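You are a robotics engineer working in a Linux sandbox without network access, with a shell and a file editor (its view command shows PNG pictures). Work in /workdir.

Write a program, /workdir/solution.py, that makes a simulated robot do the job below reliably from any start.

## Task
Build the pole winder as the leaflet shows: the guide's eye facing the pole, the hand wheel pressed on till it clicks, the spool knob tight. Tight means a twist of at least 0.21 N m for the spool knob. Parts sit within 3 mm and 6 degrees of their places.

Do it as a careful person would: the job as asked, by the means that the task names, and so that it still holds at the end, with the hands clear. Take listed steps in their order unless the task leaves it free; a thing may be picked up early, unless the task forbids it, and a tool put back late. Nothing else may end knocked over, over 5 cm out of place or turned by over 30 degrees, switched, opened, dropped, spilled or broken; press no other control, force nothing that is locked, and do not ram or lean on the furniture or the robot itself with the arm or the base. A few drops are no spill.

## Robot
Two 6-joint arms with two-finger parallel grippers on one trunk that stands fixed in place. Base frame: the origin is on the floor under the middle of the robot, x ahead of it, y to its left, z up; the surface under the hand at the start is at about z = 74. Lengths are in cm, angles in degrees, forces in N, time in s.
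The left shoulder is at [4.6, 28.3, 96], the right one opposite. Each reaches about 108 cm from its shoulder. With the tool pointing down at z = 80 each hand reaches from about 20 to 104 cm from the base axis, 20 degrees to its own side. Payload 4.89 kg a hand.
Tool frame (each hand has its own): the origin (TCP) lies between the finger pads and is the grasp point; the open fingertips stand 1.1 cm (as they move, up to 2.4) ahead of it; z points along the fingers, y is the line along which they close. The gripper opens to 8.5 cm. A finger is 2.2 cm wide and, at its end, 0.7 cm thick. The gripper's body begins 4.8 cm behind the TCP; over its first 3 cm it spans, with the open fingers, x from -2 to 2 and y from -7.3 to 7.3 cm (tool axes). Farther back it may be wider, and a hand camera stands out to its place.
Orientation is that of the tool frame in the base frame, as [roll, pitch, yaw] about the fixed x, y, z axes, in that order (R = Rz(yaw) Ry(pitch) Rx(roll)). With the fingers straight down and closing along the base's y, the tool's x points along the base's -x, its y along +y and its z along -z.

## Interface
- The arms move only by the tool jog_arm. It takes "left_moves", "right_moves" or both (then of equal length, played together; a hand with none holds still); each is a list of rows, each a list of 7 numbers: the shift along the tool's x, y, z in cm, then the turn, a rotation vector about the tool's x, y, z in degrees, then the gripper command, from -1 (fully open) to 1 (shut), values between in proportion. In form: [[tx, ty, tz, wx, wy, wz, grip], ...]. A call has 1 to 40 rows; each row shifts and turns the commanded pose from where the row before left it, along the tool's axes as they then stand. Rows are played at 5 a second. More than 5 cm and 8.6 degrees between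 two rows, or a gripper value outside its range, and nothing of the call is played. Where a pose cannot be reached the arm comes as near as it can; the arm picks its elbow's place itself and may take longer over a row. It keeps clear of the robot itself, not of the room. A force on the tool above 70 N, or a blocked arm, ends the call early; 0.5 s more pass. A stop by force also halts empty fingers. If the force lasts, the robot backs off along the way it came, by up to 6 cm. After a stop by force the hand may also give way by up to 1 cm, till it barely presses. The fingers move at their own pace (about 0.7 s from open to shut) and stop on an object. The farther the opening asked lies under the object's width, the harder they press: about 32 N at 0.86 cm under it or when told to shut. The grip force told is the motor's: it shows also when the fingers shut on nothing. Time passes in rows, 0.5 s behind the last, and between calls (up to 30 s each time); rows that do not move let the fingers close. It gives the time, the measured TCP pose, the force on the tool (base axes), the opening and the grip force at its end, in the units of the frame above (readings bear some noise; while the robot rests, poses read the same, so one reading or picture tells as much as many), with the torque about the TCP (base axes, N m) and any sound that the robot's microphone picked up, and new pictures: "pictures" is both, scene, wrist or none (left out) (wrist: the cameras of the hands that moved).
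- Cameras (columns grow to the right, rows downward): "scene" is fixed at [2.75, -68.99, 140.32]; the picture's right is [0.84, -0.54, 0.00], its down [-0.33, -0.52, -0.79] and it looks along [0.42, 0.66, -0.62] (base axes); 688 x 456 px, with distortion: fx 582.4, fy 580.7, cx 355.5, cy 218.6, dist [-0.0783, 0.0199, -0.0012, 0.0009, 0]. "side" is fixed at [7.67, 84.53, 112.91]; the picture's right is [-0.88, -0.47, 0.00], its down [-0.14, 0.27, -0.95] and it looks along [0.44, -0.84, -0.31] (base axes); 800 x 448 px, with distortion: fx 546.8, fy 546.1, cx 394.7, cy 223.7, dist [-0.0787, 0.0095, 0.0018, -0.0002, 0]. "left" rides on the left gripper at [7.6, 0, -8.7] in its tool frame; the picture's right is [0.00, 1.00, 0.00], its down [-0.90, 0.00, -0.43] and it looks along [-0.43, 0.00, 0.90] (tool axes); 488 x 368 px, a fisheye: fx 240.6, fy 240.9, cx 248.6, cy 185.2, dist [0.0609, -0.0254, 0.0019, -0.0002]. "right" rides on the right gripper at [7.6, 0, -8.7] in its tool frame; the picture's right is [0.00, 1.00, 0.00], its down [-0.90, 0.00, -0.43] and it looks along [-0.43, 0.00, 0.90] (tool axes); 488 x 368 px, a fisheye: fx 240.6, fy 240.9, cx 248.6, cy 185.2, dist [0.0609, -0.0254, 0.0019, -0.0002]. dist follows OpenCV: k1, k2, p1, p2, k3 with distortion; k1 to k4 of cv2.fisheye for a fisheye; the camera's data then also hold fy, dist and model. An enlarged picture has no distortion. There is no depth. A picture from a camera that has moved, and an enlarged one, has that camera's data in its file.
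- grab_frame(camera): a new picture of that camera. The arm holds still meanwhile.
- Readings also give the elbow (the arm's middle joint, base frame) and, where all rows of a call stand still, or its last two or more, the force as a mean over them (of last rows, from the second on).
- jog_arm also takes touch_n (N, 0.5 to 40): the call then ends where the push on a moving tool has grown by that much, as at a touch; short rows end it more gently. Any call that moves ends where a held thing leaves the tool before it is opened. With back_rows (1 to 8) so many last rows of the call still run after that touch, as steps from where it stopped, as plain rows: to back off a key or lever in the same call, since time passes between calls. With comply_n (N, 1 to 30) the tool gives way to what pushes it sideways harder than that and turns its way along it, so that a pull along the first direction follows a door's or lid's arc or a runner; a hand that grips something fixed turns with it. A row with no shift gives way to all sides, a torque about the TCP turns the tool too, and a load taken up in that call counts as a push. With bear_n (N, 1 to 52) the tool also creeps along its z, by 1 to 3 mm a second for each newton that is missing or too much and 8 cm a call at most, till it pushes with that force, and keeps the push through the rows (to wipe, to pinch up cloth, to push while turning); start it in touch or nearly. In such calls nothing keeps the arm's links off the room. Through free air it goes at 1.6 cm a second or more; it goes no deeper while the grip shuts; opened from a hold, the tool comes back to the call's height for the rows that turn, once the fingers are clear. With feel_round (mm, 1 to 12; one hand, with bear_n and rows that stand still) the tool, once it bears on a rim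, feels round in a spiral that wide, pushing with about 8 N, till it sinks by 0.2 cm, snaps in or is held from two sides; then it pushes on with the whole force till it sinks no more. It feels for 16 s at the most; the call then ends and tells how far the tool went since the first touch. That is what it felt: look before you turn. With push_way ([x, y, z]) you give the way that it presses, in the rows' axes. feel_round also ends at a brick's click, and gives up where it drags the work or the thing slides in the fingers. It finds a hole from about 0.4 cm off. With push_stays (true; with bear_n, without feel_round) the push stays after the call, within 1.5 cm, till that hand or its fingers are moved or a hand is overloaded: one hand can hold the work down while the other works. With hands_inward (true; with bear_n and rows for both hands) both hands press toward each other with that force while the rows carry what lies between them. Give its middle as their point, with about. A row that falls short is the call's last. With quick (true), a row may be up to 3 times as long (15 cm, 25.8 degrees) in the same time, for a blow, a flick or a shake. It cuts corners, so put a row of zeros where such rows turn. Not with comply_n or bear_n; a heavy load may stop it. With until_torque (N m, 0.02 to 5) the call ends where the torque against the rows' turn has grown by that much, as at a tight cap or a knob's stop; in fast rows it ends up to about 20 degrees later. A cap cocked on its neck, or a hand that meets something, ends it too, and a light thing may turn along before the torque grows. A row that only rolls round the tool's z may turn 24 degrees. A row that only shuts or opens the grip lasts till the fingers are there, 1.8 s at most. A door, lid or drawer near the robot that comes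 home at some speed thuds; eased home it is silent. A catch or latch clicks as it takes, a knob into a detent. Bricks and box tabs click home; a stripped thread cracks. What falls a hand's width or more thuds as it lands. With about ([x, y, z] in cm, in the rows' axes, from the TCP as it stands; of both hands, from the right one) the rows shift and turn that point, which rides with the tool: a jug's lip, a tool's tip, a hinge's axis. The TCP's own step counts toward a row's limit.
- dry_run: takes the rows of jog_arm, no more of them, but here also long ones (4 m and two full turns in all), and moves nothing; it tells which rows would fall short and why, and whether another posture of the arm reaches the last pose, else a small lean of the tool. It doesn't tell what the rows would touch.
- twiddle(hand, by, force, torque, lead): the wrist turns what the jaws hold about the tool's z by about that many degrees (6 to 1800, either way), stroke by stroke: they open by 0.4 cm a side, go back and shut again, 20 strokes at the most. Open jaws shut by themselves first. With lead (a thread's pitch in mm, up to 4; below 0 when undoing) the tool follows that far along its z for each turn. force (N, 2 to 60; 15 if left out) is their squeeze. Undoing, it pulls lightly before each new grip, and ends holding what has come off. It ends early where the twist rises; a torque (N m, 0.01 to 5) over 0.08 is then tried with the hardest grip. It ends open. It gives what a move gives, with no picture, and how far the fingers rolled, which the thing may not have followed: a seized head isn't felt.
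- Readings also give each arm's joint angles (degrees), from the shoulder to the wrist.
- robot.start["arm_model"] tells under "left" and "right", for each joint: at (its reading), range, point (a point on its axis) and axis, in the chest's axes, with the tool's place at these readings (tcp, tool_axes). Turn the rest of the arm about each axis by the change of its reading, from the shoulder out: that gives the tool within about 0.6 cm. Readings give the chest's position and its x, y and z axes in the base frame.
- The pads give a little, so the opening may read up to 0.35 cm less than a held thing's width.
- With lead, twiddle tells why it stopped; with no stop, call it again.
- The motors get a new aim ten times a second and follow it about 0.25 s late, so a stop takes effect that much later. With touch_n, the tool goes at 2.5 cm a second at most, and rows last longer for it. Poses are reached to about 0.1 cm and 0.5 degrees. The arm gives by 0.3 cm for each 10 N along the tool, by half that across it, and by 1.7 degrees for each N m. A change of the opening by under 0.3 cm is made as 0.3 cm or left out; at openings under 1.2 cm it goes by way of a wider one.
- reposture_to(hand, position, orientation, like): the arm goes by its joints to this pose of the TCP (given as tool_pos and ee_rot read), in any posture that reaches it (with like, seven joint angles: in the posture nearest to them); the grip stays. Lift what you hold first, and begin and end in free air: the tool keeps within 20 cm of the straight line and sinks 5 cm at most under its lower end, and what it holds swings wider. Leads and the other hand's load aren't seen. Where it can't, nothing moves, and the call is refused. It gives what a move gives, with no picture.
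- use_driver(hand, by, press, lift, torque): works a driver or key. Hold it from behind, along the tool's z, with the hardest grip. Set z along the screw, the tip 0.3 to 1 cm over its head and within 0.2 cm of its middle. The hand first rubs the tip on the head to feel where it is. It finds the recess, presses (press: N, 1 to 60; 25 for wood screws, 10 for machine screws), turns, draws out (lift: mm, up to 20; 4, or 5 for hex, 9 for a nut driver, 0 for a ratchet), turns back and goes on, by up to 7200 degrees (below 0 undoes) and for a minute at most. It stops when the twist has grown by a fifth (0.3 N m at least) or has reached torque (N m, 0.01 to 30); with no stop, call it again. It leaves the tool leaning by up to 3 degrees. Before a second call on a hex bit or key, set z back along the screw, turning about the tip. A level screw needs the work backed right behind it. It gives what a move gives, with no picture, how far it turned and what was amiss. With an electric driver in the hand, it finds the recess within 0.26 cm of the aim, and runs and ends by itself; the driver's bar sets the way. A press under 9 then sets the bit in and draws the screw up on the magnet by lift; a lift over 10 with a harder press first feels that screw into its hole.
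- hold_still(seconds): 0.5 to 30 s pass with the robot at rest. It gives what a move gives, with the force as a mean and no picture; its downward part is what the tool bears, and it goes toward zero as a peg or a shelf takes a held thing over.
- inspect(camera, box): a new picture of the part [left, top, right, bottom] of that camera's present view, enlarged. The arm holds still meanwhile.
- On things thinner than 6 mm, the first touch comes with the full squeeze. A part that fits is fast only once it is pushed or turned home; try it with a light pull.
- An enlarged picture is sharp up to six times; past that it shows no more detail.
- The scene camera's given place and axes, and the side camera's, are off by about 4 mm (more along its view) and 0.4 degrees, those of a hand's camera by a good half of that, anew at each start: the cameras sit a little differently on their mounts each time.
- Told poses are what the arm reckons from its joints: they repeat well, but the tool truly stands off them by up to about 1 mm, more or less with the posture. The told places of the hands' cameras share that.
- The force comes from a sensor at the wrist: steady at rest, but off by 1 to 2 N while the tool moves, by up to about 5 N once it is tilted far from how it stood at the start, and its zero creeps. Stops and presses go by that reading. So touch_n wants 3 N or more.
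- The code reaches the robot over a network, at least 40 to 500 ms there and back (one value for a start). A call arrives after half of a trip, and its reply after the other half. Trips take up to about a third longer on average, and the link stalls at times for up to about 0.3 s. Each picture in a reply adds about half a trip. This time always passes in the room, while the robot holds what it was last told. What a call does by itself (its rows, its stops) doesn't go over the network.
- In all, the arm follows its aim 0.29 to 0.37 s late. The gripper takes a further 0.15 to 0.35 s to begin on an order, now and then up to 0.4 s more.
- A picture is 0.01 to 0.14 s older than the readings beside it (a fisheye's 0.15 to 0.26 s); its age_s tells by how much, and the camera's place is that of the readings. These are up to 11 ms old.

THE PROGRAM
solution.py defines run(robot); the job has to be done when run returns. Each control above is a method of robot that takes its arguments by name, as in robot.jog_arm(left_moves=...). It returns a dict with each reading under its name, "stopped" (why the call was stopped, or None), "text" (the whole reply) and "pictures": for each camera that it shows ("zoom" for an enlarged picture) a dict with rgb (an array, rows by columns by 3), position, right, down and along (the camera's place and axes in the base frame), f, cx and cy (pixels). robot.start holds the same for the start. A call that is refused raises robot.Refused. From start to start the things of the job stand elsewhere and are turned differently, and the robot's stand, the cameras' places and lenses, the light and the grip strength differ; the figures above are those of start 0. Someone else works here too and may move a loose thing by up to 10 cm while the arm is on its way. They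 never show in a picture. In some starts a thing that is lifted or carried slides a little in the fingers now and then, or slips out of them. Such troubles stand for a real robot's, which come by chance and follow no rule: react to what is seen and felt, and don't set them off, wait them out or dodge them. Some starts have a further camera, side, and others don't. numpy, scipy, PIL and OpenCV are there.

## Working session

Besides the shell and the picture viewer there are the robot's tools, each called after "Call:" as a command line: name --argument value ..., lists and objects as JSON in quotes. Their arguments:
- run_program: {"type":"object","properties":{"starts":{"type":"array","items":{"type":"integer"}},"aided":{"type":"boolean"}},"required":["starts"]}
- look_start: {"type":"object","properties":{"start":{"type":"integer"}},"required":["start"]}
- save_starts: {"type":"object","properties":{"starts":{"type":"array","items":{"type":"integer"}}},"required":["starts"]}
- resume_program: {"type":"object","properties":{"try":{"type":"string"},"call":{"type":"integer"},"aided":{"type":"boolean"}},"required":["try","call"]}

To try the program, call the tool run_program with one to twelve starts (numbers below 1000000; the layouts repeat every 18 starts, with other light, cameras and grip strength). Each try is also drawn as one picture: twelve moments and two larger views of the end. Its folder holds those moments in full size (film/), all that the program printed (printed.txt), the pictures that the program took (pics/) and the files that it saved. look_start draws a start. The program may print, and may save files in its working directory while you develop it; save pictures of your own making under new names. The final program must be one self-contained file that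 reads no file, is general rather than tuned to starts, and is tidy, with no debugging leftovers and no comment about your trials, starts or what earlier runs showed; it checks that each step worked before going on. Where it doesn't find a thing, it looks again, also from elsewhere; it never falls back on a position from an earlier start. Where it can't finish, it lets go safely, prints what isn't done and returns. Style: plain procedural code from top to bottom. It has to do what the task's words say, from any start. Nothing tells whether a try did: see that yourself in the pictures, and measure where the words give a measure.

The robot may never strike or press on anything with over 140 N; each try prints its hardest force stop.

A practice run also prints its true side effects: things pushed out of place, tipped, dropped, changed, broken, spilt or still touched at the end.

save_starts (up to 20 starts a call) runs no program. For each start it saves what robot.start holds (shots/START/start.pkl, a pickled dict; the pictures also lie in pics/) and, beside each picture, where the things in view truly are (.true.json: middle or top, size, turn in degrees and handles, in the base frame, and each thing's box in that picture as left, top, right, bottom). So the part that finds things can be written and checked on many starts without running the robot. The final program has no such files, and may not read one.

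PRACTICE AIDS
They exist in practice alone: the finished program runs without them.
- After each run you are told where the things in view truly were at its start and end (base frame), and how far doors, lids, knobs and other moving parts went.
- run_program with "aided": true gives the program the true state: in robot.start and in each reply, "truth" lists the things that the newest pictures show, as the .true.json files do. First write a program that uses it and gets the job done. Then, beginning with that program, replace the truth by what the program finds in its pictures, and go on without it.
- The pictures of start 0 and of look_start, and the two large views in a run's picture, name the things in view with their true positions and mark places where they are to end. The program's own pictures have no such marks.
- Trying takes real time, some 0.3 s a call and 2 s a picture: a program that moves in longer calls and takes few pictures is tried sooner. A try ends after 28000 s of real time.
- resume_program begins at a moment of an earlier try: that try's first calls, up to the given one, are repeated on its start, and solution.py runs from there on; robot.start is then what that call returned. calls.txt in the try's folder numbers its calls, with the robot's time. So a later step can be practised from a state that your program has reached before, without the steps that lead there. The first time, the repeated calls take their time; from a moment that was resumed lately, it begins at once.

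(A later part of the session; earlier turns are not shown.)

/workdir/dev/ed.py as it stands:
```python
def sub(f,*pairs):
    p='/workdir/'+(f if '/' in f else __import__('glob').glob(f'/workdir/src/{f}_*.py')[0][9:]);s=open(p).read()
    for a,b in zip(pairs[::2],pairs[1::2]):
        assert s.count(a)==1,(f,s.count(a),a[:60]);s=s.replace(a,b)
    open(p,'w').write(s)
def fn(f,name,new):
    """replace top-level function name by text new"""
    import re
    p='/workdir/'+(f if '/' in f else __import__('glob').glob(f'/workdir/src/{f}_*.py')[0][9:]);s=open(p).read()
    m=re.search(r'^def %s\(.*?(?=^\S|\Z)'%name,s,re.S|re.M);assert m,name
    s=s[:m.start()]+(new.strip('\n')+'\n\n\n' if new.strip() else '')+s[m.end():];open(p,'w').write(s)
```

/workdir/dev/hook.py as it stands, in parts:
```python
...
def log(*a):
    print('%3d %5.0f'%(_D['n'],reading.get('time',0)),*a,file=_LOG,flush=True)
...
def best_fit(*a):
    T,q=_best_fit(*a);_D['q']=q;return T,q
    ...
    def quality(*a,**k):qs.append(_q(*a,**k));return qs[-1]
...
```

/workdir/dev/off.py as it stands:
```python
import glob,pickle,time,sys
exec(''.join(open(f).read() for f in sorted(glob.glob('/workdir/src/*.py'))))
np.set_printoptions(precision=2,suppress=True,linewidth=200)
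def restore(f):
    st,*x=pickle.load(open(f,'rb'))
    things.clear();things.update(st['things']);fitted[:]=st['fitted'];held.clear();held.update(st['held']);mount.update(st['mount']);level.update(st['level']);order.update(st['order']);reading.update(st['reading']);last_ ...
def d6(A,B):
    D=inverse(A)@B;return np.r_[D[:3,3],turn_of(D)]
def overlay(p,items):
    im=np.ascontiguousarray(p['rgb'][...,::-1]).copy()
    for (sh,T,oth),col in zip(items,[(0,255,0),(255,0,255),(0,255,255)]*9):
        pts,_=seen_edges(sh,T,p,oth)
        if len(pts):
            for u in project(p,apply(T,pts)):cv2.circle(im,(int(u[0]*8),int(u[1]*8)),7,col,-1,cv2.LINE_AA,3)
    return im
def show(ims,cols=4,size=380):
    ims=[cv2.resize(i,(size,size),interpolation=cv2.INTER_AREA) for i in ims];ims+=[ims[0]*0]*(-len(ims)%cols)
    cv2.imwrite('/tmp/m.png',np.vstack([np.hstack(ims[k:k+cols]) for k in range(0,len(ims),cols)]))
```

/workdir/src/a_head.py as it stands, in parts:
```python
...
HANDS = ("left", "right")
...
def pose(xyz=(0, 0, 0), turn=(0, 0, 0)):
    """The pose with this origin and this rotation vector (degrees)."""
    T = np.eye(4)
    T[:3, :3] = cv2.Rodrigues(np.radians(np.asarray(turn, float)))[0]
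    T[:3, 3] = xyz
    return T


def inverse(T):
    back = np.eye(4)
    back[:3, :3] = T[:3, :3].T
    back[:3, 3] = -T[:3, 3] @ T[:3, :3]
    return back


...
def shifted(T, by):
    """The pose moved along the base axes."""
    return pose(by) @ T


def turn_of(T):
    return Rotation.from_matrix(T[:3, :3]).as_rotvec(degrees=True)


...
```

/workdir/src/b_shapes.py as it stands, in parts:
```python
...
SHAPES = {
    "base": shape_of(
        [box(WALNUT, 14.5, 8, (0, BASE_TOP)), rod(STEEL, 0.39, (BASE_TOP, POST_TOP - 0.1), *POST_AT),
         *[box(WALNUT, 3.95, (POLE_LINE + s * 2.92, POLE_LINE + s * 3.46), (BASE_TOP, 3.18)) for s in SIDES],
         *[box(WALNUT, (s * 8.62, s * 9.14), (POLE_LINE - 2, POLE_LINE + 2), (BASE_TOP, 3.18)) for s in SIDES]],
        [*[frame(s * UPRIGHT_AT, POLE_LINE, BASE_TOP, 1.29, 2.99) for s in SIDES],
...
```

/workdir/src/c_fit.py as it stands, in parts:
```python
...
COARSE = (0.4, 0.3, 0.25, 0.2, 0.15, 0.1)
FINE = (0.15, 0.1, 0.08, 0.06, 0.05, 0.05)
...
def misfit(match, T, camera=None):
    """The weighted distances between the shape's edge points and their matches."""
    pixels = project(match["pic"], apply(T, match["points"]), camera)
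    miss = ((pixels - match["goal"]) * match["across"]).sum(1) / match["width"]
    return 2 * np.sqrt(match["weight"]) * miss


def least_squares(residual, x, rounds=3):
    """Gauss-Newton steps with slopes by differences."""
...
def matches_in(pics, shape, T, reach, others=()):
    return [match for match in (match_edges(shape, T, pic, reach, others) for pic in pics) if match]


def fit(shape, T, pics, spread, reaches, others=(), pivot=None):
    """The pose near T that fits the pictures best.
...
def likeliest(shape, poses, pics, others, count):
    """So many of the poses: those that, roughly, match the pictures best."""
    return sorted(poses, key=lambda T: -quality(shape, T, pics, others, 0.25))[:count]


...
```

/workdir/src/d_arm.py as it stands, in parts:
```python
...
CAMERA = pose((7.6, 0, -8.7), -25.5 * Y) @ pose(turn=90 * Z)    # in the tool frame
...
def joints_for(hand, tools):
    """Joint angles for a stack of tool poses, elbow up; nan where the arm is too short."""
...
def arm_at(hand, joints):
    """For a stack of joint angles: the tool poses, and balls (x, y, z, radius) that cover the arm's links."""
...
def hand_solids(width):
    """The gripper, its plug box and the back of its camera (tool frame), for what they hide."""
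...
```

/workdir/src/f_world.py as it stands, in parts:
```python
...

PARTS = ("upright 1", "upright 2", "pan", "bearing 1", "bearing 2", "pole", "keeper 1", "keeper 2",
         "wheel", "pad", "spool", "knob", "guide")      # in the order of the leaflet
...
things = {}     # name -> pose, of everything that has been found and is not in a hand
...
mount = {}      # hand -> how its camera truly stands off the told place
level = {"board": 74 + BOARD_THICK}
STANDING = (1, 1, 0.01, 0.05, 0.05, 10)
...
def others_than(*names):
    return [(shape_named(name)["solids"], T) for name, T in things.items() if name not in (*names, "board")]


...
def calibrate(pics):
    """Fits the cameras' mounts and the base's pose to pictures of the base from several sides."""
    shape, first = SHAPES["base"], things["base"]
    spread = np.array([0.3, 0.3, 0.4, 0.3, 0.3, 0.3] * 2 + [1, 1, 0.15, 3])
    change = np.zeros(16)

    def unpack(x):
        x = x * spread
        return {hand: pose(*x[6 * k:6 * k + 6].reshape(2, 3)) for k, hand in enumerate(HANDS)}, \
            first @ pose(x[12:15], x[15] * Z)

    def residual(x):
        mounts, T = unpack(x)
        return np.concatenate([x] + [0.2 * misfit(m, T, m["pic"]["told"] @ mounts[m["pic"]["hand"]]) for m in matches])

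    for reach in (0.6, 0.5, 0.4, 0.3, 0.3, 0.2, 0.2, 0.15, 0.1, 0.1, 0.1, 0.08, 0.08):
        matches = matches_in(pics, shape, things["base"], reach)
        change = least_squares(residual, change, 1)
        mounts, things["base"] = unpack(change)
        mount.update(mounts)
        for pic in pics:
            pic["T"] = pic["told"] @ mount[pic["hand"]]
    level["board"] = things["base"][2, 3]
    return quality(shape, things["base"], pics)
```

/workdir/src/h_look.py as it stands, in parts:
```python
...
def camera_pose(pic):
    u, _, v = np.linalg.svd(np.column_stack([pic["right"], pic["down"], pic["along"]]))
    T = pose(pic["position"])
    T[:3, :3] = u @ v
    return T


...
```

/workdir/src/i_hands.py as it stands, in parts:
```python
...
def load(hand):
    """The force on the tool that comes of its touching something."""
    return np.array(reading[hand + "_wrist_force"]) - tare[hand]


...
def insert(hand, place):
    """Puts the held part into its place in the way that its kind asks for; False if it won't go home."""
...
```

```bash
cd /workdir; cat > dev/t_cal.py <<'EOF'
import json,os,re
exec(open('/workdir/dev/off.py').read())
def load_cal(d):
    n=int([l for l in open(d+'/log.txt') if 'calibrate' in l][0].split()[0])
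    fs=[f for f in sorted(glob.glob(d+'/pics/*_zoom.json')) if int(os.path.basename(f)[:3])<=n+1][-8:]
    pics=[]
    for k,f in enumerate(fs):
        p=json.load(open(f));p['rgb']=cv2.imread(f[:-4]+'png')[...,::-1].copy();p['told']=camera_pose(p);p['T']=p['told'].copy();p['hand']=HANDS[k//4]
        p['fingers']=[(hand_solids(8.5),p['told']@inverse(CAMERA))];pics.append(p)
    restore(sorted(glob.glob(d+'/dbg/*_stepupright1.pkl'))[0])
    return pics
def each(pics):return np.array([quality(SHAPES['base'],things['base'],[p]) for p in pics])
if __name__=='__main__':
    ims=[]
    for d in sys.argv[1:]:
        pics=load_cal(d)
        for p in pics:p['T']=p['told']@mount[p['hand']]
        print(d,each(pics),*[d6(np.eye(4),mount[h]) for h in HANDS],things['base'][:3,3])
        ims+=[overlay(p,[(SHAPES['base'],things['base'],())]) for p in pics]
    show(ims[:16],4,380)
EOF
export OMP_NUM_THREADS=1; python dev/t_cal.py runs/027_start164 runs/027_start169 runs/027_start162
```

```text
runs/027_start164 [0.74 0.69 0.29 0.77 0.58 0.62 0.56 0.52] [-0.32 -0.09 -0.19 -0.1   0.15 -0.03] [-0.09 -0.01  0.    0.09 -0.12 -0.04] [47.    2.18 74.92]
runs/027_start169 [0.68 0.37 0.68 0.72 0.38 0.34 0.25 0.68] [-0.04  0.08 -0.23  0.02  0.01  0.13] [-0.21 -0.09  0.18 -0.14 -0.04  0.06] [37.38 10.99 74.89]
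runs/027_start162 [0.8  0.58 0.82 0.8  0.44 0.59 0.43 0.79] [-0.03 -0.03 -0.17 -0.1   0.05 -0.21] [ 0.03 -0.13  0.26 -0.12 -0.02 -0.06] [47.52  0.99 74.91]
```

View /tmp/m.png

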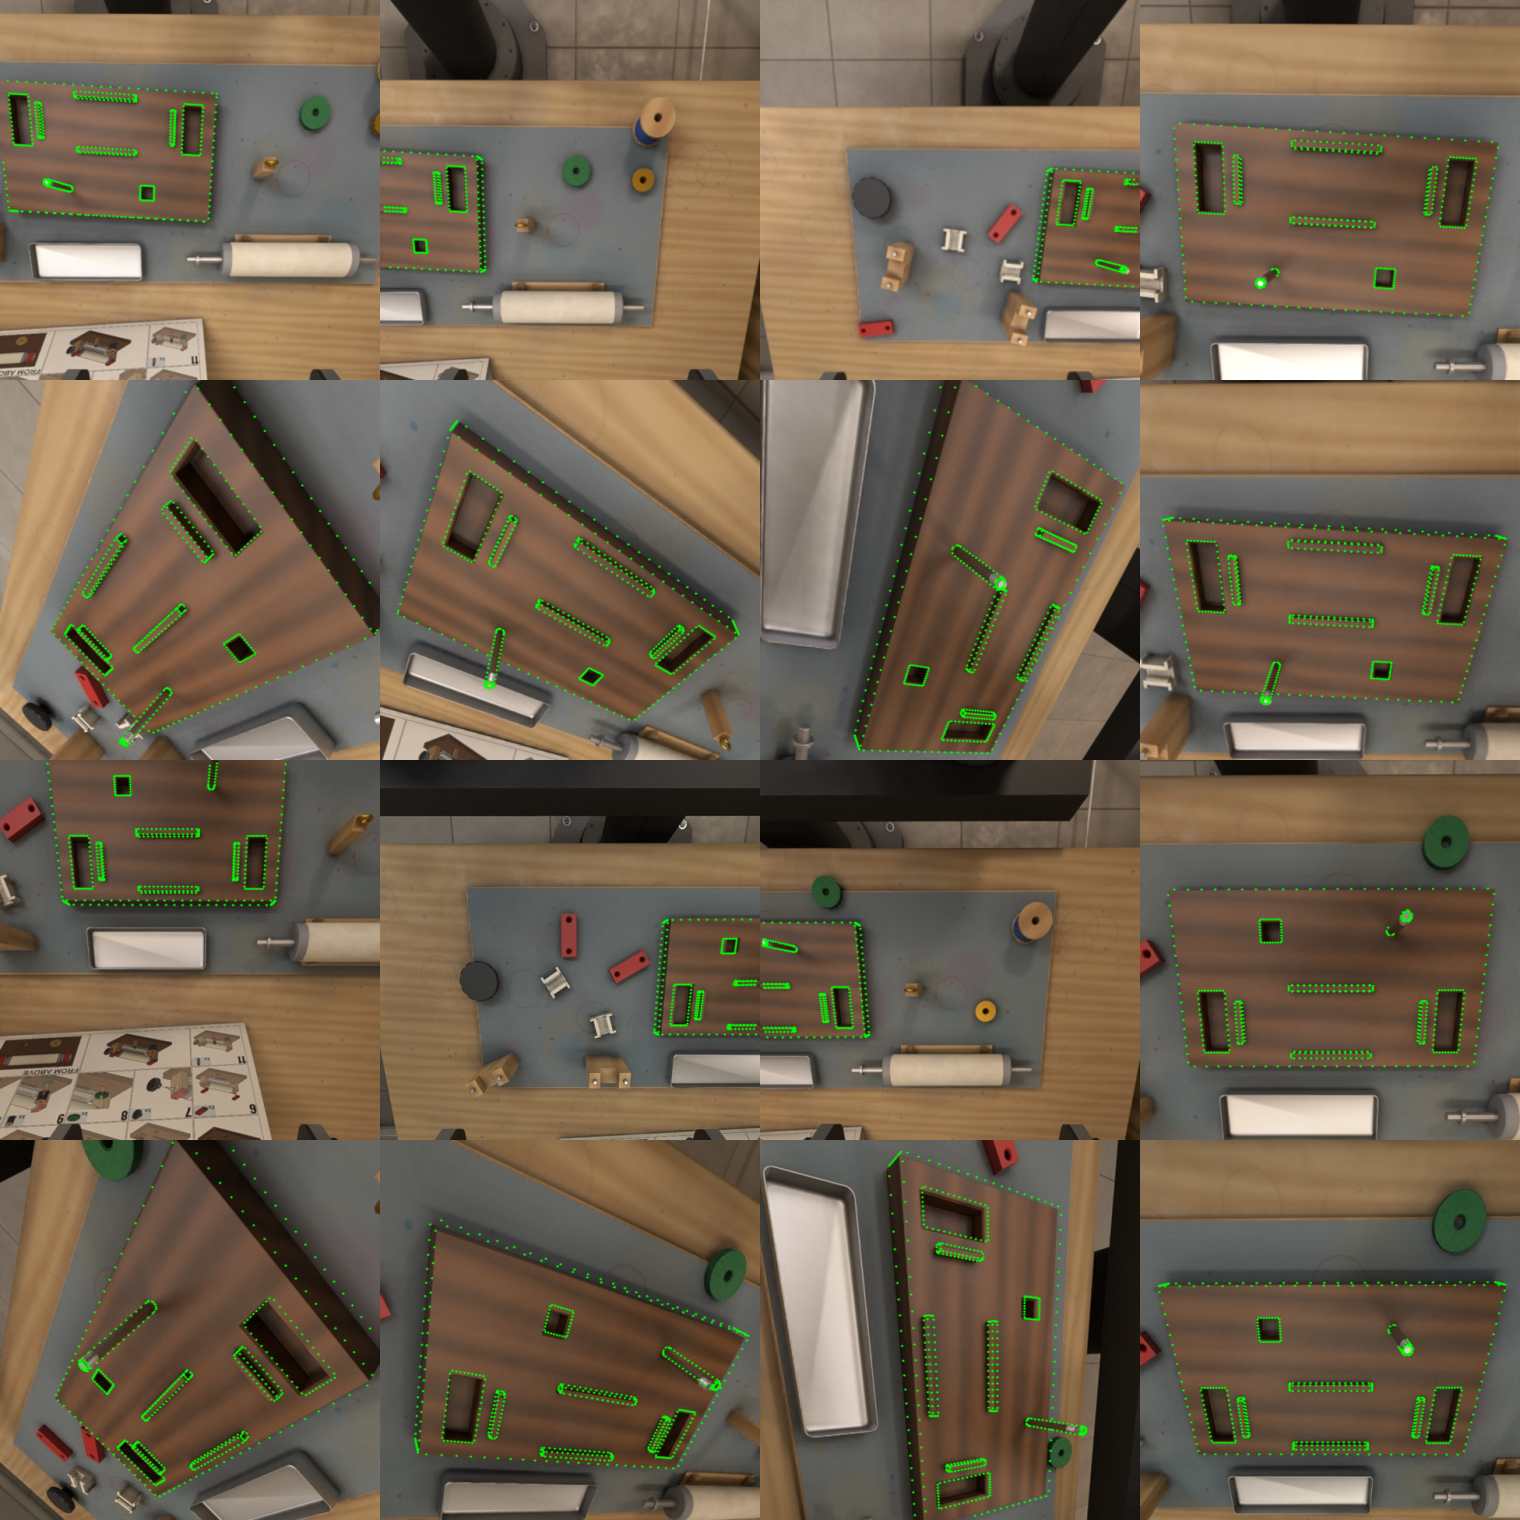

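```bash
cd /workdir; python - <<'EOF'
s=open('dev/t_cal.py').read()
s=s.replace("""    fs=[f for f in sorted(glob.glob(d+'/pics/*_zoom.json')) if int(os.path.basename(f)[:3])<=n+1][-8:]
""","""    k=sum('inspect' in l for l in open(d+'/calls.txt').readlines()[:n])
    fs=sorted(glob.glob(d+'/pics/*_zoom.json'),key=lambda f:int(os.path.basename(f).split('_')[0]))[:k][-8:]
""")
open('dev/t_cal.py','w').write(s)
EOF
export OMP_NUM_THREADS=1; python dev/t_cal.py runs/027_start164 runs/027_start169 runs/027_start162 runs/026_start15[2-5] | cut -c1-200
```

```text
runs/027_start164 [0.77 0.65 0.71 0.71 0.52 0.35 0.14 0.67] [-0.32 -0.09 -0.19 -0.1   0.15 -0.03] [-0.09 -0.01  0.    0.09 -0.12 -0.04] [47.    2.18 74.92]
runs/027_start169 [0.72 0.69 0.55 0.5  0.68 0.75 0.51 0.55] [-0.04  0.08 -0.23  0.02  0.01  0.13] [-0.21 -0.09  0.18 -0.14 -0.04  0.06] [37.38 10.99 74.89]
runs/027_start162 [0.8  0.73 0.77 0.75 0.79 0.75 0.72 0.69] [-0.03 -0.03 -0.17 -0.1   0.05 -0.21] [ 0.03 -0.13  0.26 -0.12 -0.02 -0.06] [47.52  0.99 74.91]
runs/026_start152 [0.8  0.73 0.69 0.77 0.76 0.78 0.72 0.75] [-0.14  0.23 -0.05 -0.24  0.13  0.09] [ 0.24 -0.04  0.13  0.21 -0.05 -0.  ] [42.55 12.36 74.98]
runs/026_start153 [0.78 0.68 0.7  0.73 0.78 0.63 0.72 0.66] [-0.17 -0.04  0.13 -0.07  0.07  0.04] [ 0.09  0.04  0.01  0.08 -0.29  0.01] [42.51  1.06 74.97]
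runs/026_start154 [0.79 0.72 0.71 0.76 0.82 0.59 0.66 0.55] [-0.17  0.14 -0.03  0.03  0.16  0.15] [-0.05  0.27 -0.16  0.1   0.04  0.06] [52.84 -2.78 74.99]
runs/026_start155 [0.68 0.68 0.56 0.73 0.79 0.75 0.69 0.7 ] [-0.31  0.04 -0.35 -0.01  0.21  0.18] [ 0.1   0.01  0.07 -0.19 -0.05 -0.05] [48.   17.14 74.97]
```

View /tmp/m.png

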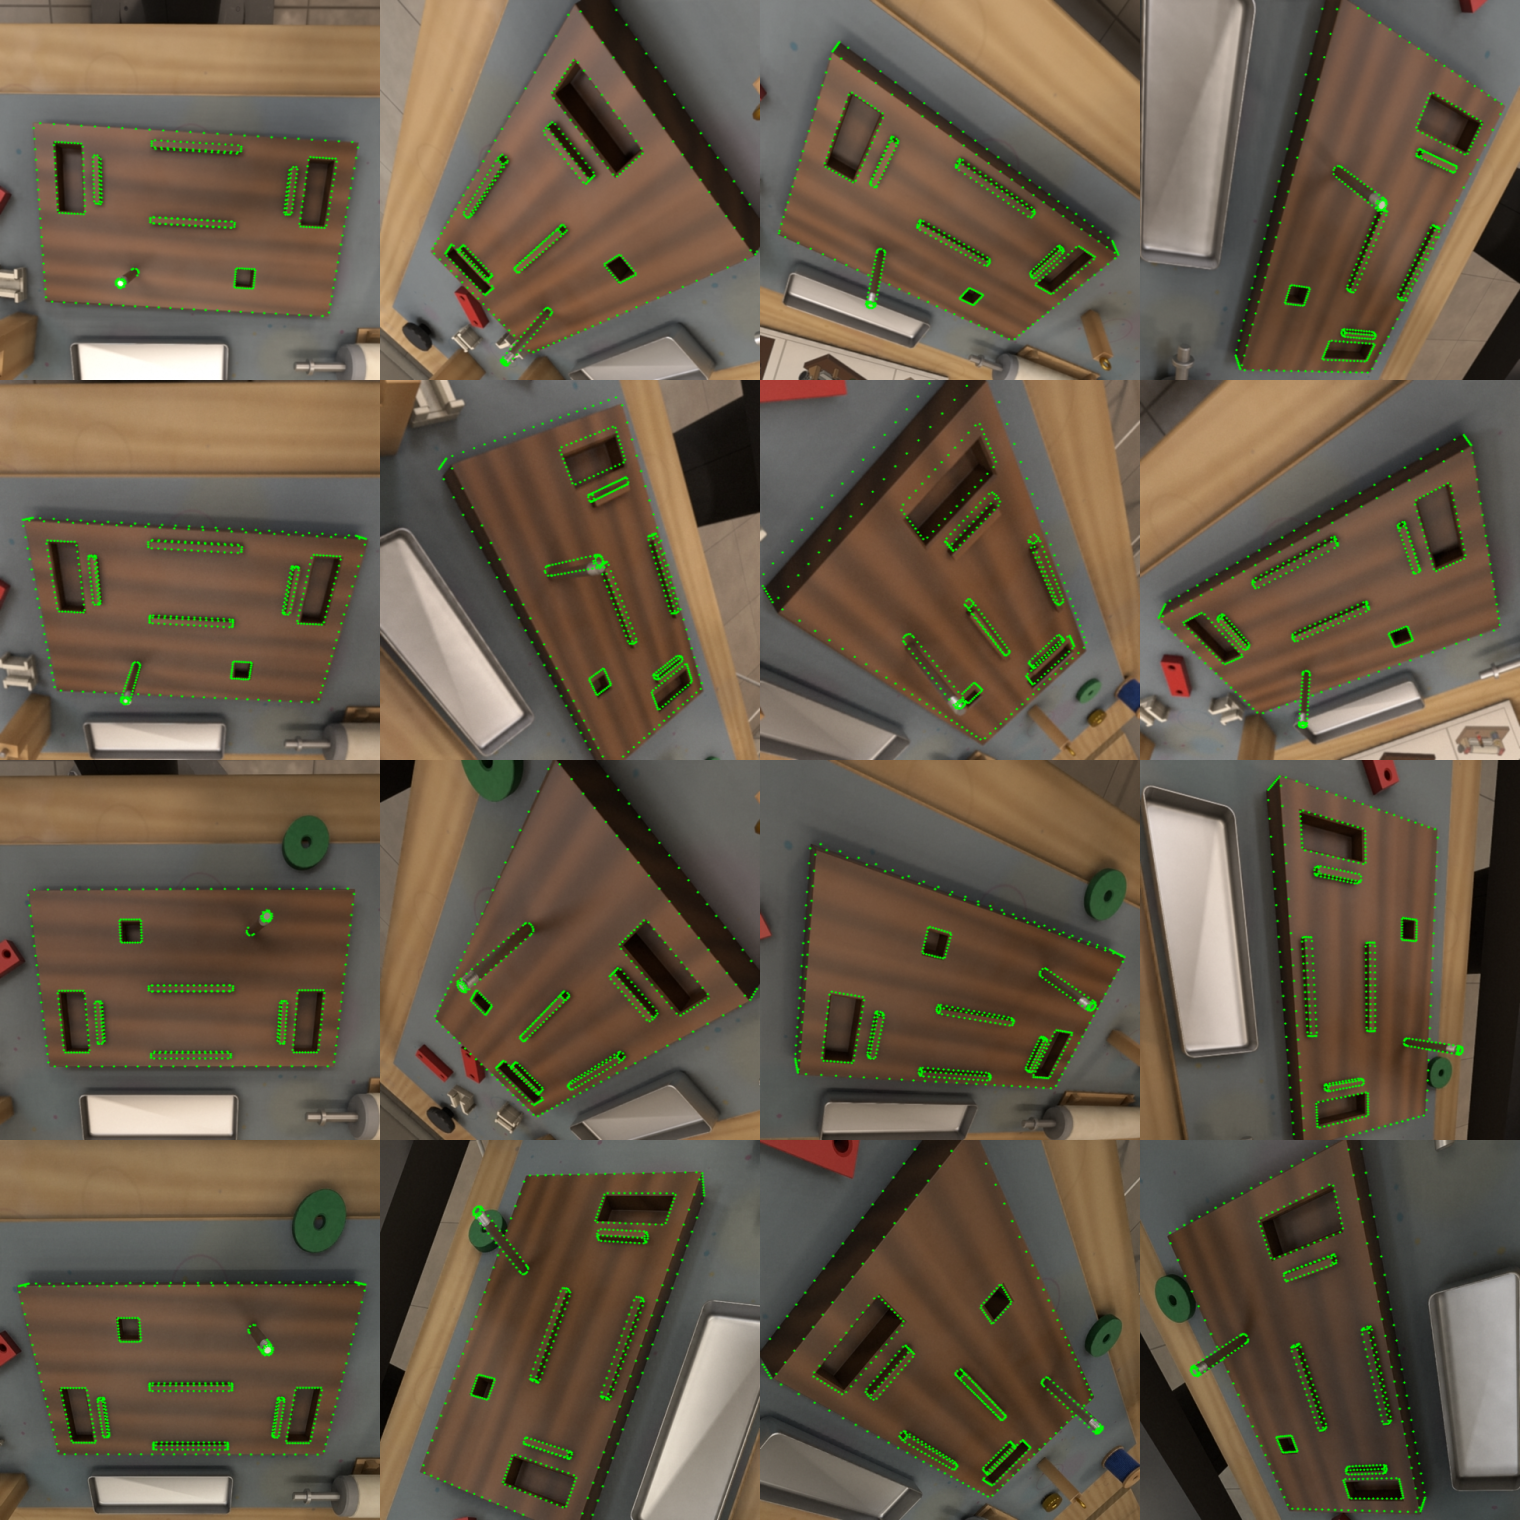

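```bash
cd /workdir; cat > /tmp/e.py <<'EOF'
import sys; sys.path.insert(0,'dev')
from ed import *
sub('f','''    for reach in (0.6, 0.5, 0.4, 0.3, 0.3, 0.2, 0.2, 0.15, 0.1, 0.1, 0.1, 0.08, 0.08):
        matches = matches_in(pics, shape, things["base"], reach)
        change = least_squares(residual, change, 1)
        mounts, things["base"] = unpack(change)
        mount.update(mounts)
        for pic in pics:
            pic["T"] = pic["told"] @ mount[pic["hand"]]
    level["board"] = things["base"][2, 3]
    return quality(shape, things["base"], pics)
''','''    matches, nearby = [], [shifted(first, by) for by in product((0, -0.3, 0.3, -0.6, 0.6), repeat=3)]
    for pic in pics:
        alone, _ = best_fit(shape, likeliest(shape, nearby, [pic], (), 3), [pic], (0.5,) * 6, ())
        matches += matches_in([pic], shape, alone, 0.1)
    for reach in (0.3, 0.2, 0.15, 0.1, 0.1, 0.08, 0.08, 0.08):
        change = least_squares(residual, change, 2)
        mounts, things["base"] = unpack(change)
        mount.update(mounts)
        for pic in pics:
            pic["T"] = pic["told"] @ mount[pic["hand"]]
        matches = matches_in(pics, shape, things["base"], reach)
    level["board"] = things["base"][2, 3]
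    return quality(shape, things["base"], pics)
''')
EOF
python /tmp/e.py; cat > dev/t_cal2.py <<'EOF'
__name__='x';exec(open('/workdir/dev/t_cal.py').read())
for d in sys.argv[1:]:
    pics=load_cal(d)
    for p in pics:p['T']=p['told']@mount[p['hand']]
    old=each(pics);om=dict(mount);ob=things['base']
    for p in pics:p['T']=p['told'].copy()
    things['base']=fit(SHAPES['base'],pose([*ob[:2,3],74.9],turn_of(ob)),pics,STANDING,COARSE);t=time.process_time()
    calibrate(pics);new=each(pics)
    print(d[-3:],'old %.2f/%.2f new %.2f/%.2f'%(old.mean(),old.min(),new.mean(),new.min()),*[d6(om[h],mount[h])[:3] for h in HANDS],'z %.2f'%level['board'],'%.0fs'%(time.process_time()-t),flush=True)
EOF
export OMP_NUM_THREADS=1; (python dev/t_cal2.py runs/027_* runs/024_start1[23]* > /tmp/c1.txt 2>&1 &) ; python dev/t_cal2.py runs/026_* runs/024_start14* > /tmp/c2.txt 2>&1; sleep 30; cat /tmp/c1.txt /tmp/c2.txt
```

```text
161 old 0.70/0.61 new 0.70/0.60 [ 0.02 -0.01 -0.  ] [-0. -0.  0.] z 74.98 13s
162 old 0.75/0.69 new 0.75/0.69 [-0.03  0.01 -0.  ] [-0.03 -0.01 -0.  ] z 74.92 13s
163 old 0.70/0.53 new 0.70/0.55 [ 0.02 -0.01 -0.01] [-0.01  0.01 -0.  ] z 74.99 13s
164 old 0.56/0.14 new 0.52/0.17 [ 0.02 -0.04  0.01] [-0.05 -0.13 -0.14] z 74.87 13s
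165 old 0.73/0.70 new 0.73/0.70 [-0.01  0.01  0.  ] [0.01 0.01 0.01] z 75.03 13s
166 old 0.76/0.71 new 0.76/0.71 [ 0.01 -0.01 -0.  ] [-0.03 -0.01 -0.  ] z 75.01 13s
167 old 0.73/0.66 new 0.73/0.66 [-0.04  0.01  0.01] [-0.04 -0.01 -0.01] z 74.95 13s
168 old 0.73/0.69 new 0.73/0.69 [ 0.02 -0.   -0.  ] [ 0.01 -0.    0.  ] z 74.98 13s
169 old 0.62/0.50 new 0.62/0.47 [-0.04  0.01  0.01] [-0.01  0.   -0.01] z 74.88 14s
128 old 0.73/0.69 new 0.74/0.68 [0.07 0.   0.  ] [ 0.06 -0.01  0.  ] z 74.96 13s
129 old 0.74/0.64 new 0.73/0.64 [ 0.02 -0.01 -0.  ] [ 0. -0. -0.] z 75.06 13s
132 old 0.74/0.68 new 0.74/0.68 [-0.    0.01  0.  ] [0.01 0.02 0.  ] z 75.00 13s
133 old 0.70/0.58 new 0.70/0.58 [-0.04  0.01  0.02] [-0.03  0.04 -0.  ] z 74.87 13s
152 old 0.75/0.69 new 0.75/0.68 [-0.04 -0.01  0.  ] [-0.   -0.   -0.01] z 74.98 12s
153 old 0.71/0.63 new 0.71/0.62 [ 0.01 -0.   -0.  ] [ 0.01 -0.    0.  ] z 74.97 12s
154 old 0.70/0.55 new 0.70/0.55 [ 0.01 -0.01 -0.  ] [ 0.02 -0.01  0.  ] z 74.99 14s
155 old 0.70/0.56 new 0.69/0.57 [-0.01 -0.01  0.  ] [-0.03 -0.02 -0.  ] z 74.96 12s
156 old 0.74/0.68 new 0.74/0.68 [-0.  0.  0.] [0. 0. 0.] z 74.94 12s
157 old 0.67/0.51 new 0.67/0.51 [-0.  0.  0.] [-0.  0. -0.] z 75.03 13s
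158 old 0.75/0.70 new 0.73/0.68 [-0.08  0.03  0.02] [-0.06 -0.01 -0.01] z 74.96 14s
159 old 0.74/0.66 new 0.74/0.67 [ 0.02 -0.01 -0.  ] [0.03 0.   0.  ] z 74.98 13s
160 old 0.72/0.69 new 0.72/0.69 [ 0.02  0.   -0.  ] [ 0.01 -0.    0.  ] z 74.95 13s
140 old 0.66/0.52 new 0.66/0.52 [-0.01  0.01  0.01] [-0.01  0.01  0.  ] z 74.98 13s
142 old 0.49/0.40 new 0.49/0.40 [ 0.01  0.   -0.  ] [0.01 0.   0.  ] z 74.96 14s
143 old 0.71/0.58 new 0.71/0.58 [-0.04 -0.01  0.  ] [-0.02 -0.02 -0.01] z 74.93 13s
```

```bash
cd /workdir; cat > dev/t_cal3.py <<'EOF'
__name__='x';exec(open('/workdir/dev/t_cal.py').read())
for d in sys.argv[1:]:
    pics=load_cal(d);B=things['base'];sh=SHAPES['base'];print(d)
    nearby=[shifted(B,by) for by in product((0,-0.3,0.3,-0.6,0.6),repeat=3)]
    for p in pics:
        p['T']=p['told'].copy()
        A,q=best_fit(sh,likeliest(sh,nearby,[p],(),3),[p],(0.5,)*6,())
        A=fit(sh,A,[p],(2,)*6,FINE)
        M=inverse(p['told'])@B@inverse(A)@p['told']
        J=joints_for(p['hand'],(p['told']@inverse(CAMERA))[None])[0]
        print(p['hand'][0],'q %.2f'%quality(sh,A,[p]),'mount',d6(np.eye(4),M),'base',d6(B,A),J.round(0),p['age_s'])
EOF
export OMP_NUM_THREADS=1; python dev/t_cal3.py runs/027_start164 runs/027_start169 runs/027_start166 | sed 's/  */ /g'
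```

```text
runs/027_start164
l q 0.77 mount [-0.48 0.09 -0.13 0.17 0.39 0.08] base [ 0.21 -0.06 -0.15 -0.19 0.39 -0.04] [26. 20. 80. 93. 86. 26.] 0.218
l q 0.71 mount [-0.38 0.06 -0.05 0.29 0.35 -0.11] base [-0.04 -0.24 -0.07 -0.19 0.41 -0.14] [-11. 5. 118. 104. 46. -66.] 0.225
l q 0.73 mount [-0.5 0.01 -0.16 0.08 0.38 0.21] base [ 0.27 -0.03 -0.08 -0.28 0.29 -0.18] [ 52. 10. 103. 117. 117. 81.] 0.227
l q 0.73 mount [-0.38 -0.16 -0.21 -0.23 0.24 -0.11] base [-0. 0.3 0.01 -0.21 0.25 -0.13] [ 25. 46. 41. 57. 87. 131.] 0.221
r q 0.75 mount [-0.3 -0.12 -0.05 -0.04 -0.07 -0.02] base [ 0.35 -0.08 0.02 0.04 -0.07 0.03] [ 38. 10. 96. 114. 97. 38.] 0.198
r q 0.66 mount [-0.19 -0.25 -0.14 0.36 -0.13 -0.21] base [ 0.58 0.02 0.13 0.08 -0.25 -0.34] [ 19. 50. 41. 59. 70. -50.] 0.212
r q 0.66 mount [-0.26 -0.22 -0.23 0.61 0.04 0.1 ] base [ 0.54 -0.29 0.4 -0.34 -0.4 -0.32] [ -5. 7. 118. 111. 45. -58.] 0.226
r q 0.73 mount [-0.29 0. -0.05 -0.01 0.14 0.15] base [ 0.13 -0.1 -0.04 0.1 0.18 -0.03] [ 55. 16. 95. 113. 118. 84.] 0.197
runs/027_start169
l q 0.81 mount [ 0.06 -0.02 -0.36 -0.15 -0.21 0.07] base [-0.06 0.03 -0.34 -0.15 0.18 0.13] [ 22. 2. 102. 97. 87. 22.] 0.174
l q 0.73 mount [-0.02 0.09 -0.26 -0.02 -0.08 0.09] base [ 0.19 0.01 -0.21 -0.08 0.05 0.08] [-27. -9. 128. 88. 53. -85.] 0.184
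l q 0.75 mount [ 0.11 -0.1 -0.43 -0.22 -0.15 0.1 ] base [-0.17 0.19 -0.29 -0.13 -0.01 0.25] [ 53. 17. 90. 89. 115. 74.] 0.185
l q 0.75 mount [ 0.18 -0.09 -0.33 -0.35 -0.1 -0.08] base [ 0.05 -0.09 -0.29 -0.12 -0.31 0.17] [ 7. 24. 82. 71. 78. 96.] 0.179
r q 0.80 mount [-0.26 -0.01 0.35 0.03 0.08 0.18] base [-0.18 -0.18 0.29 0.03 -0.17 0.1 ] [ 52. 13. 92. 111. 98. 51.] 0.194
r q 0.79 mount [-0.23 0.09 0.37 0.2 0.06 -0.02] base [-0.03 0.32 0.21 0.01 -0.2 0.08] [15. 27. 86. 85. 57. 83.] 0.194
r q 0.74 mount [-0.37 -0.11 0.34 -0.13 0.03 -0.03] base [ 0.16 -0.31 0.38 -0.08 -0.11 0.04] [ 6. -1. 129. 127. 44. -42.] 0.211
r q 0.77 mount [-0.15 0.02 0.33 0.34 -0.09 -0.12] base [ 0.08 0.34 0.2 0.03 -0.35 0.12] [ 37. 49. 37. 56. 81. 141.] 0.208
runs/027_start166
l q 0.83 mount [-0.04 -0.13 -0.19 -0.32 -0.16 -0.11] base [-0.17 -0.04 -0.14 -0.32 0.19 -0.06] [17. 14. 88. 94. 88. 17.] 0.23
l q 0.77 mount [-0.18 0.03 -0.1 -0.02 -0.1 0. ] base [-0.03 0.16 -0.21 0.01 0.08 0.06] [-22. 6. 114. 93. 51. -80.] 0.226
l q 0.80 mount [-0.02 -0.06 -0.08 -0.12 -0.16 -0.17] base [-0.16 0.05 0.02 -0.08 0.25 0.04] [ 48. 9. 105. 114. 120. 35.] 0.205
l q 0.80 mount [-0.02 0.1 -0.05 -0.02 -0.24 -0.21] base [-0.03 -0.23 0.06 -0.29 0.07 -0.1 ] [17. 50. 38. 52. 90. 80.] 0.214
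r q 0.80 mount [ 0.25 -0.02 0.18 0.11 -0.43 0.07] base [ 0.03 -0. 0.17 0.25 0.28 0.25] [ 36. 12. 96. 122. 86. 51.] 0.222
r q 0.79 mount [ 0.06 -0.08 0.16 0. -0.11 0.17] base [0.02 0.08 0.16 0.05 0.11 0.16] [ 23. 56. 28. 53. 69. 109.] 0.237
r q 0.77 mount [ 0.24 0.02 0.24 0.3 -0.28 -0.03] base [ 0.1 -0.03 0.23 -0.21 0.02 0.36] [ 8. -0. 135. 151. 46. -118.] 0.221
r q 0.79 mount [ 0.19 -0.09 0.19 -0.02 -0.22 0.09] base [-0.02 -0.16 0.15 0.11 -0.03 0.21] [ 61. 20. 92. 118. 120. 133.] 0.211
```

```bash
cd /workdir; cat > dev/t_cal4.py <<'EOF'
__name__='x';exec(open('/workdir/dev/t_cal.py').read())
def cal(pics,sp):
    shape,first=SHAPES['base'],things['base']
    spread=np.array([0.3,0.3,0.4,0.3,0.3,0.3]*2+[1,1,0.15,3]+sp);change=np.zeros(22)
    def unpack(x):
        x=x*spread
        return {h:pose(*x[6*k:6*k+6].reshape(2,3)) for k,h in enumerate(HANDS)},first@pose(x[12:15],x[15]*Z),dict(left=np.eye(4),right=pose(first[:3,3])@pose(x[16:19],x[19:22])@pose(-first[:3,3]))
    def residual(x):
        mounts,T,st=unpack(x)
        return np.concatenate([x]+[0.2*misfit(m,T,st[m['pic']['hand']]@m['pic']['told']@mounts[m['pic']['hand']]) for m in matches])
    matches=m0
    for reach in (0.3,0.2,0.15,0.1,0.1,0.08,0.08,0.08):
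        change=least_squares(residual,change,2);mounts,B,st=unpack(change)
        for pic in pics:pic['T']=st[pic['hand']]@pic['told']@mounts[pic['hand']]
        matches=matches_in(pics,shape,B,reach)
    q=np.array([quality(shape,B,[p]) for p in pics])
    return 'q %.2f/%.2f'%(q.mean(),q.min()),(change*spread)[16:19 if sp[3]<.01 else 22],B[:3,3]
for d in sys.argv[1:]:
    pics=load_cal(d);B=things['base'];sh=SHAPES['base'];m0=[]
    nearby=[shifted(B,by) for by in product((0,-0.3,0.3,-0.6,0.6),repeat=3)]
    for p in pics:
        p['T']=p['told'].copy();A,q=best_fit(sh,likeliest(sh,nearby,[p],(),3),[p],(0.5,)*6,());m0+=matches_in([p],sh,A,.1)
    print(d[-3:],*cal(pics,[.001]*6)[:1],'|',*cal(pics,[.5]*3+[.001]*3),'|',*cal(pics,[.5]*6)[:2],flush=True)
EOF
export OMP_NUM_THREADS=1; (python dev/t_cal4.py runs/027_start16[34695] > /tmp/c1.txt 2>&1 &) ; python dev/t_cal4.py runs/026_start15[457] runs/024_start1{40,33,43} > /tmp/c2.txt 2>&1; sleep 5; cat /tmp/c1.txt /tmp/c2.txt | sed 's/  */ /g'
```

```text
163 q 0.70/0.54 | q 0.73/0.67 [-0.03 -0.13 0.02] [72.53 6. 74.97] | q 0.73/0.67 [-0.03 -0.13 0.02 -0.07 0.08 -0.06]
164 q 0.52/0.17 | q 0.65/0.32 [ 0.09 -0.49 -0.28] [47.01 2.16 74.95] | q 0.65/0.35 [ 0.09 -0.53 -0.32 -0.16 -0.25 0.02]
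165 q 0.73/0.70 | q 0.73/0.69 [0.03 0.04 0.05] [77.95 3.47 75.07] | q 0.73/0.69 [0.03 0.05 0.05 0.06 0.07 0.12]
166 q 0.76/0.71 | q 0.79/0.76 [ 0. -0.14 -0.02] [47.96 11.52 74.95] | q 0.79/0.76 [ 0. -0.14 -0.02 -0.06 0.01 -0.15]
169 q 0.62/0.46 | q 0.75/0.70 [ 0.16 0.16 -0.12] [37.5 11.05 74.92] | q 0.75/0.70 [ 0.15 0.17 -0.12 0.19 -0.03 0.09]
154 q 0.70/0.56 | q 0.73/0.61 [ 0.13 -0.02 -0.02] [52.86 -2.79 74.96] | q 0.73/0.62 [ 0.13 -0.03 -0.02 -0.09 0.03 0.07]
155 q 0.70/0.56 | q 0.71/0.62 [-0.06 -0.05 -0.07] [47.95 17.11 74.9 ] | q 0.71/0.62 [-0.05 -0.05 -0.07 0.07 -0.16 -0.01]
157 q 0.67/0.52 | q 0.72/0.62 [ 0.02 -0.16 0.06] [51.9 1.75 74.96] | q 0.72/0.62 [ 0.02 -0.17 0.07 -0.07 -0.03 0.01]
140 q 0.66/0.52 | q 0.67/0.52 [-0.02 -0.02 0.08] [52.5 10.98 75. ] | q 0.67/0.52 [-0.02 -0.02 0.08 0.01 -0.08 0.12]
133 q 0.70/0.59 | q 0.75/0.67 [0. 0.16 0.08] [37.45 11.04 74.98] | q 0.75/0.67 [ 0.01 0.17 0.08 0.1 -0.05 -0.02]
143 q 0.71/0.58 | q 0.74/0.64 [ 0.05 0.09 -0.07] [41.19 -1.22 74.95] | q 0.74/0.64 [ 0.05 0.09 -0.07 -0.05 -0.03 -0.14]
```

```bash
cd /workdir; cat > dev/t_cal5.py <<'EOF'
exec(open('/workdir/dev/off.py').read())
for d in sys.argv[1:]:
  print(d)
  for f in sorted(glob.glob(d+'/dbg/*_refit*.pkl'))[:int(__import__('os').environ.get('N',9))]:
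    pics,=restore(f);B=things['base'];sh=SHAPES['base'];o=others_than('base');out=[]
    nearby=[shifted(B,by) for by in product((0,-0.3,0.3,-0.6,0.6),(0,-0.3,0.3,-0.6,0.6),(0,))]
    for p in (pics[0],pics[-1]):
        p['T']=p['told']@mount[p['hand']]
        A,q=best_fit(sh,likeliest(sh,nearby,[p],o,3),[p],(0.5,0.5,.01,.01,.01,.3),o)
        out+=[p['hand'][0],'q%.2f'%q,A[:2,3]]
    print(f.split('/')[-1][:12],*out)
EOF
export OMP_NUM_THREADS=1; N=16 python dev/t_cal5.py runs/027_start164 | sed 's/  */ /g'
```

```text
runs/027_start164
095_refitupr r q0.00 [47. 2.18] l q0.82 [46.94 2.21]
117_refitupr r q0.72 [47.14 2.41] l q0.77 [47.03 2.19]
153_refitupr l q0.81 [46.95 2.16] r q0.75 [46.94 2.68]
180_refitpan l q0.69 [47. 2.2] r q0.73 [46.95 2.43]
187_refitpan l q0.79 [46.94 2.19] l q0.67 [46.91 2.16]
212_refitpan l q0.58 [46.99 2.15] r q0.67 [46.92 2.42]
234_refitbea r q0.79 [47.12 2.4 ] l q0.71 [47.11 2.17]
285_refitbea l q0.83 [47.04 2.17] l q0.67 [47.03 2.19]
346_refitpol l q0.83 [47.04 2.23] r q0.68 [47. 2.34]
388_refitkee r q0.72 [47.03 2.53] l q0.75 [47. 2.15]
412_refitkee r q0.71 [47. 2.22] l q0.80 [47.05 2.19]
434_refitwhe r q0.09 [47.16 2.3 ] l q0.64 [47.13 2.14]
469_refitwhe l q0.70 [47.06 2.22] r q0.77 [46.92 2.23]
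561_refitpad l q0.70 [47.07 2.14] r q0.68 [47.05 2.32]
607_refitspo l q0.70 [47.12 2.29] r q0.66 [47.22 2.46]
648_refitkno l q0.70 [46.96 2.43] r q0.74 [47.34 2.6 ]
```

```bash
cd /workdir; cat > dev/t_cal6.py <<'EOF'
__name__='x';exec(open('/workdir/dev/t_cal.py').read())
sh=SHAPES['base']
def alone(p,B,o):
    nearby=[shifted(B,by) for by in product((0,-0.3,0.3,-0.6,0.6),(0,-0.3,0.3,-0.6,0.6),(0,-.4,.4))]
    A,q=best_fit(sh,likeliest(sh,nearby,[p],o,2),[p],(0.5,)*6,o);return matches_in([p],sh,A,.1,o),q
def gather(d):
    c=d+'/calset.pkl';c='/tmp/calset_'+d[-3:]+'.pkl'
    if os.path.exists(c):return pickle.load(open(c,'rb'))
    pics=load_cal(d);B=things['base'];m0=[];m1=[]
    for p in pics:m0+=alone(p,B,())[0]
    for f in sorted(glob.glob(d+'/dbg/*_refit*.pkl')):
        ps,=restore(f)
        if 'keeper 2' in fitted:break
        for p in (ps[0],ps[-1]):
            p['T']=p['told']@mount[p['hand']];m,q=alone(p,things['base'],others_than('base'))
            if q>.62 and m and len(m[0]['points'])>100:m1+=m
    for m in m0+m1:m['pic']={k:v for k,v in m['pic'].items() if k in('told','hand','f','cx','cy')}
    pickle.dump((B,m0,m1),open(c,'wb'));return B,m0,m1
def solve(B,train,test,st,sj):
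    spread=np.array([0.3,0.3,0.4,0.3,0.3,0.3]*2+[1,1,0.15,3]+([st]*3+[sj]*6)*2)
    for m in train+test:
        p=m['pic'];p['J']=joints_for(p['hand'],(p['told']@inverse(CAMERA))[None]);p['F']=inverse(arm_at(p['hand'],p['J'])[0][0])
    def cam(p,x):
        k=HANDS.index(p['hand']);a=x[16+9*k:25+9*k]
        return pose(a[:3])@arm_at(p['hand'],p['J']+a[3:])[0][0]@p['F']@p['told']@pose(*x[6*k:6*k+6].reshape(2,3))
    def res(x,ms):
        x=x*spread;T=B@pose(x[12:15],x[15]*Z);return [misfit(m,T,cam(m['pic'],x)) for m in ms]
    x=least_squares(lambda x:np.concatenate([x]+[.2*r for r in res(x,train)]),np.zeros(34),2)
    def rms(ms):return np.array([np.sqrt((r**2).sum()/4/m['weight'].sum())*m['width']/m['scale'] for r,m in zip(res(x,ms),ms)])*10
    a,b=rms(train),rms(test) if test else np.zeros(1)
    return '%.2f/%.2f %.2f/%.2f'%(a.mean(),a.max(),b.mean(),b.max()),x*spread
for d in sys.argv[1:]:
    B,m0,m1=gather(d)
    m0,m1=[[m for m in ms if np.isfinite(joints_for(m['pic']['hand'],(m['pic']['told']@inverse(CAMERA))[None])).all()] for ms in (m0,m1)]
    print(d[-3:],len(m1),*[solve(B,m0,m1,*s)[0]+' |' for s in((1e-4,1e-4),(.15,1e-4),(1e-4,.1),(.1,.1))],'all',*[solve(B,m0+m1,[],*s)[0][:9] for s in((.15,1e-4),(1e-4,.1),(.15,.2))],flush=True)
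    if d[-3:] in('164','169'):print(solve(B,m0+m1,[],.15,.2)[1])
EOF
export OMP_NUM_THREADS=1; (python dev/t_cal6.py runs/027_start16[34695] > /tmp/c1.txt 2>&1 &) ; python dev/t_cal6.py runs/026_start15[457] runs/024_start1{40,33,43} > /tmp/c2.txt 2>&1; sleep 5; cat /tmp/c1.txt /tmp/c2.txt | sed 's/  */ /g'
```

```text
163 9 0.58/0.94 0.82/1.22 | 0.47/0.55 0.54/0.85 | 0.43/0.49 0.66/1.07 | 0.43/0.48 0.66/1.09 | all 0.47/0.86 0.46/0.84 0.46/0.84
164 15 1.41/2.55 1.42/2.30 | 0.66/1.22 1.95/7.21 | 0.46/0.51 0.84/1.83 | 0.46/0.50 0.86/1.92 | all 0.73/2.10 0.50/0.84 0.49/0.82
[-0.39 -0.03 -0.15 0.01 0.28 0.02 -0.16 -0.1 -0.16 0.09 0.06 0.11 0.04 -0.04 0.02 0.02 0.03 0.03 0. 0.04 0.06 -0.05 -0.01 0.06 0.07 -0.03 -0.03 -0.02 0.12 0.02 0.06 0.13 0.41
 0.02]
165 13 0.45/0.53 1.00/1.90 | 0.43/0.51 0.91/1.57 | 0.42/0.50 0.85/1.46 | 0.42/0.50 0.85/1.46 | all 0.55/1.08 0.52/0.94 0.52/0.92
166 10 0.50/0.55 0.74/1.24 | 0.39/0.48 0.70/1.66 | 0.37/0.48 0.71/1.59 | 0.37/0.48 0.70/1.56 | all 0.47/0.93 0.44/0.82 0.44/0.80
169 13 0.81/1.05 1.12/2.35 | 0.43/0.52 0.74/1.14 | 0.38/0.49 0.71/1.37 | 0.38/0.48 0.72/1.52 | all 0.52/0.90 0.50/0.90 0.49/0.89
[ 0.02 0.1 -0.32 -0.14 -0.03 0.03 -0.32 0.04 0.33 0.13 0.03 -0.03 0.02 0.09 0.06 0.07 -0.02 -0.03 -0.02 0. -0.04 -0.03 -0.07 -0.05 -0.02 0.02 0.03 -0.04 -0.04 -0.03 0.01 0.15 -0.01
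 -0.04]
154 10 0.58/0.77 0.65/1.02 | 0.51/0.72 0.57/1.00 | 0.43/0.50 0.57/1.02 | 0.43/0.49 0.57/1.00 | all 0.51/0.85 0.47/0.82 0.46/0.82
155 11 0.57/0.79 0.75/1.45 | 0.53/0.63 0.81/1.43 | 0.43/0.52 0.69/1.37 | 0.43/0.52 0.68/1.38 | all 0.58/0.99 0.51/0.97 0.50/0.93
157 10 0.61/0.85 0.88/1.42 | 0.44/0.54 0.67/1.44 | 0.41/0.51 0.57/1.23 | 0.41/0.51 0.57/1.23 | all 0.50/0.89 0.45/0.83 0.45/0.83
140 8 0.47/0.67 0.76/1.37 | 0.45/0.55 0.76/1.27 | 0.38/0.45 0.73/1.25 | 0.38/0.45 0.72/1.26 | all 0.52/1.11 0.47/1.07 0.47/1.06
133 18 0.59/0.75 1.04/1.80 | 0.46/0.64 0.70/1.15 | 0.37/0.44 0.64/1.26 | 0.37/0.45 0.64/1.25 | all 0.58/1.19 0.52/1.24 0.52/1.20
143 13 0.54/0.61 0.64/0.88 | 0.41/0.48 0.60/0.94 | 0.40/0.47 0.55/0.89 | 0.40/0.47 0.55/0.88 | all 0.45/0.58 0.44/0.58 0.43/0.55
```

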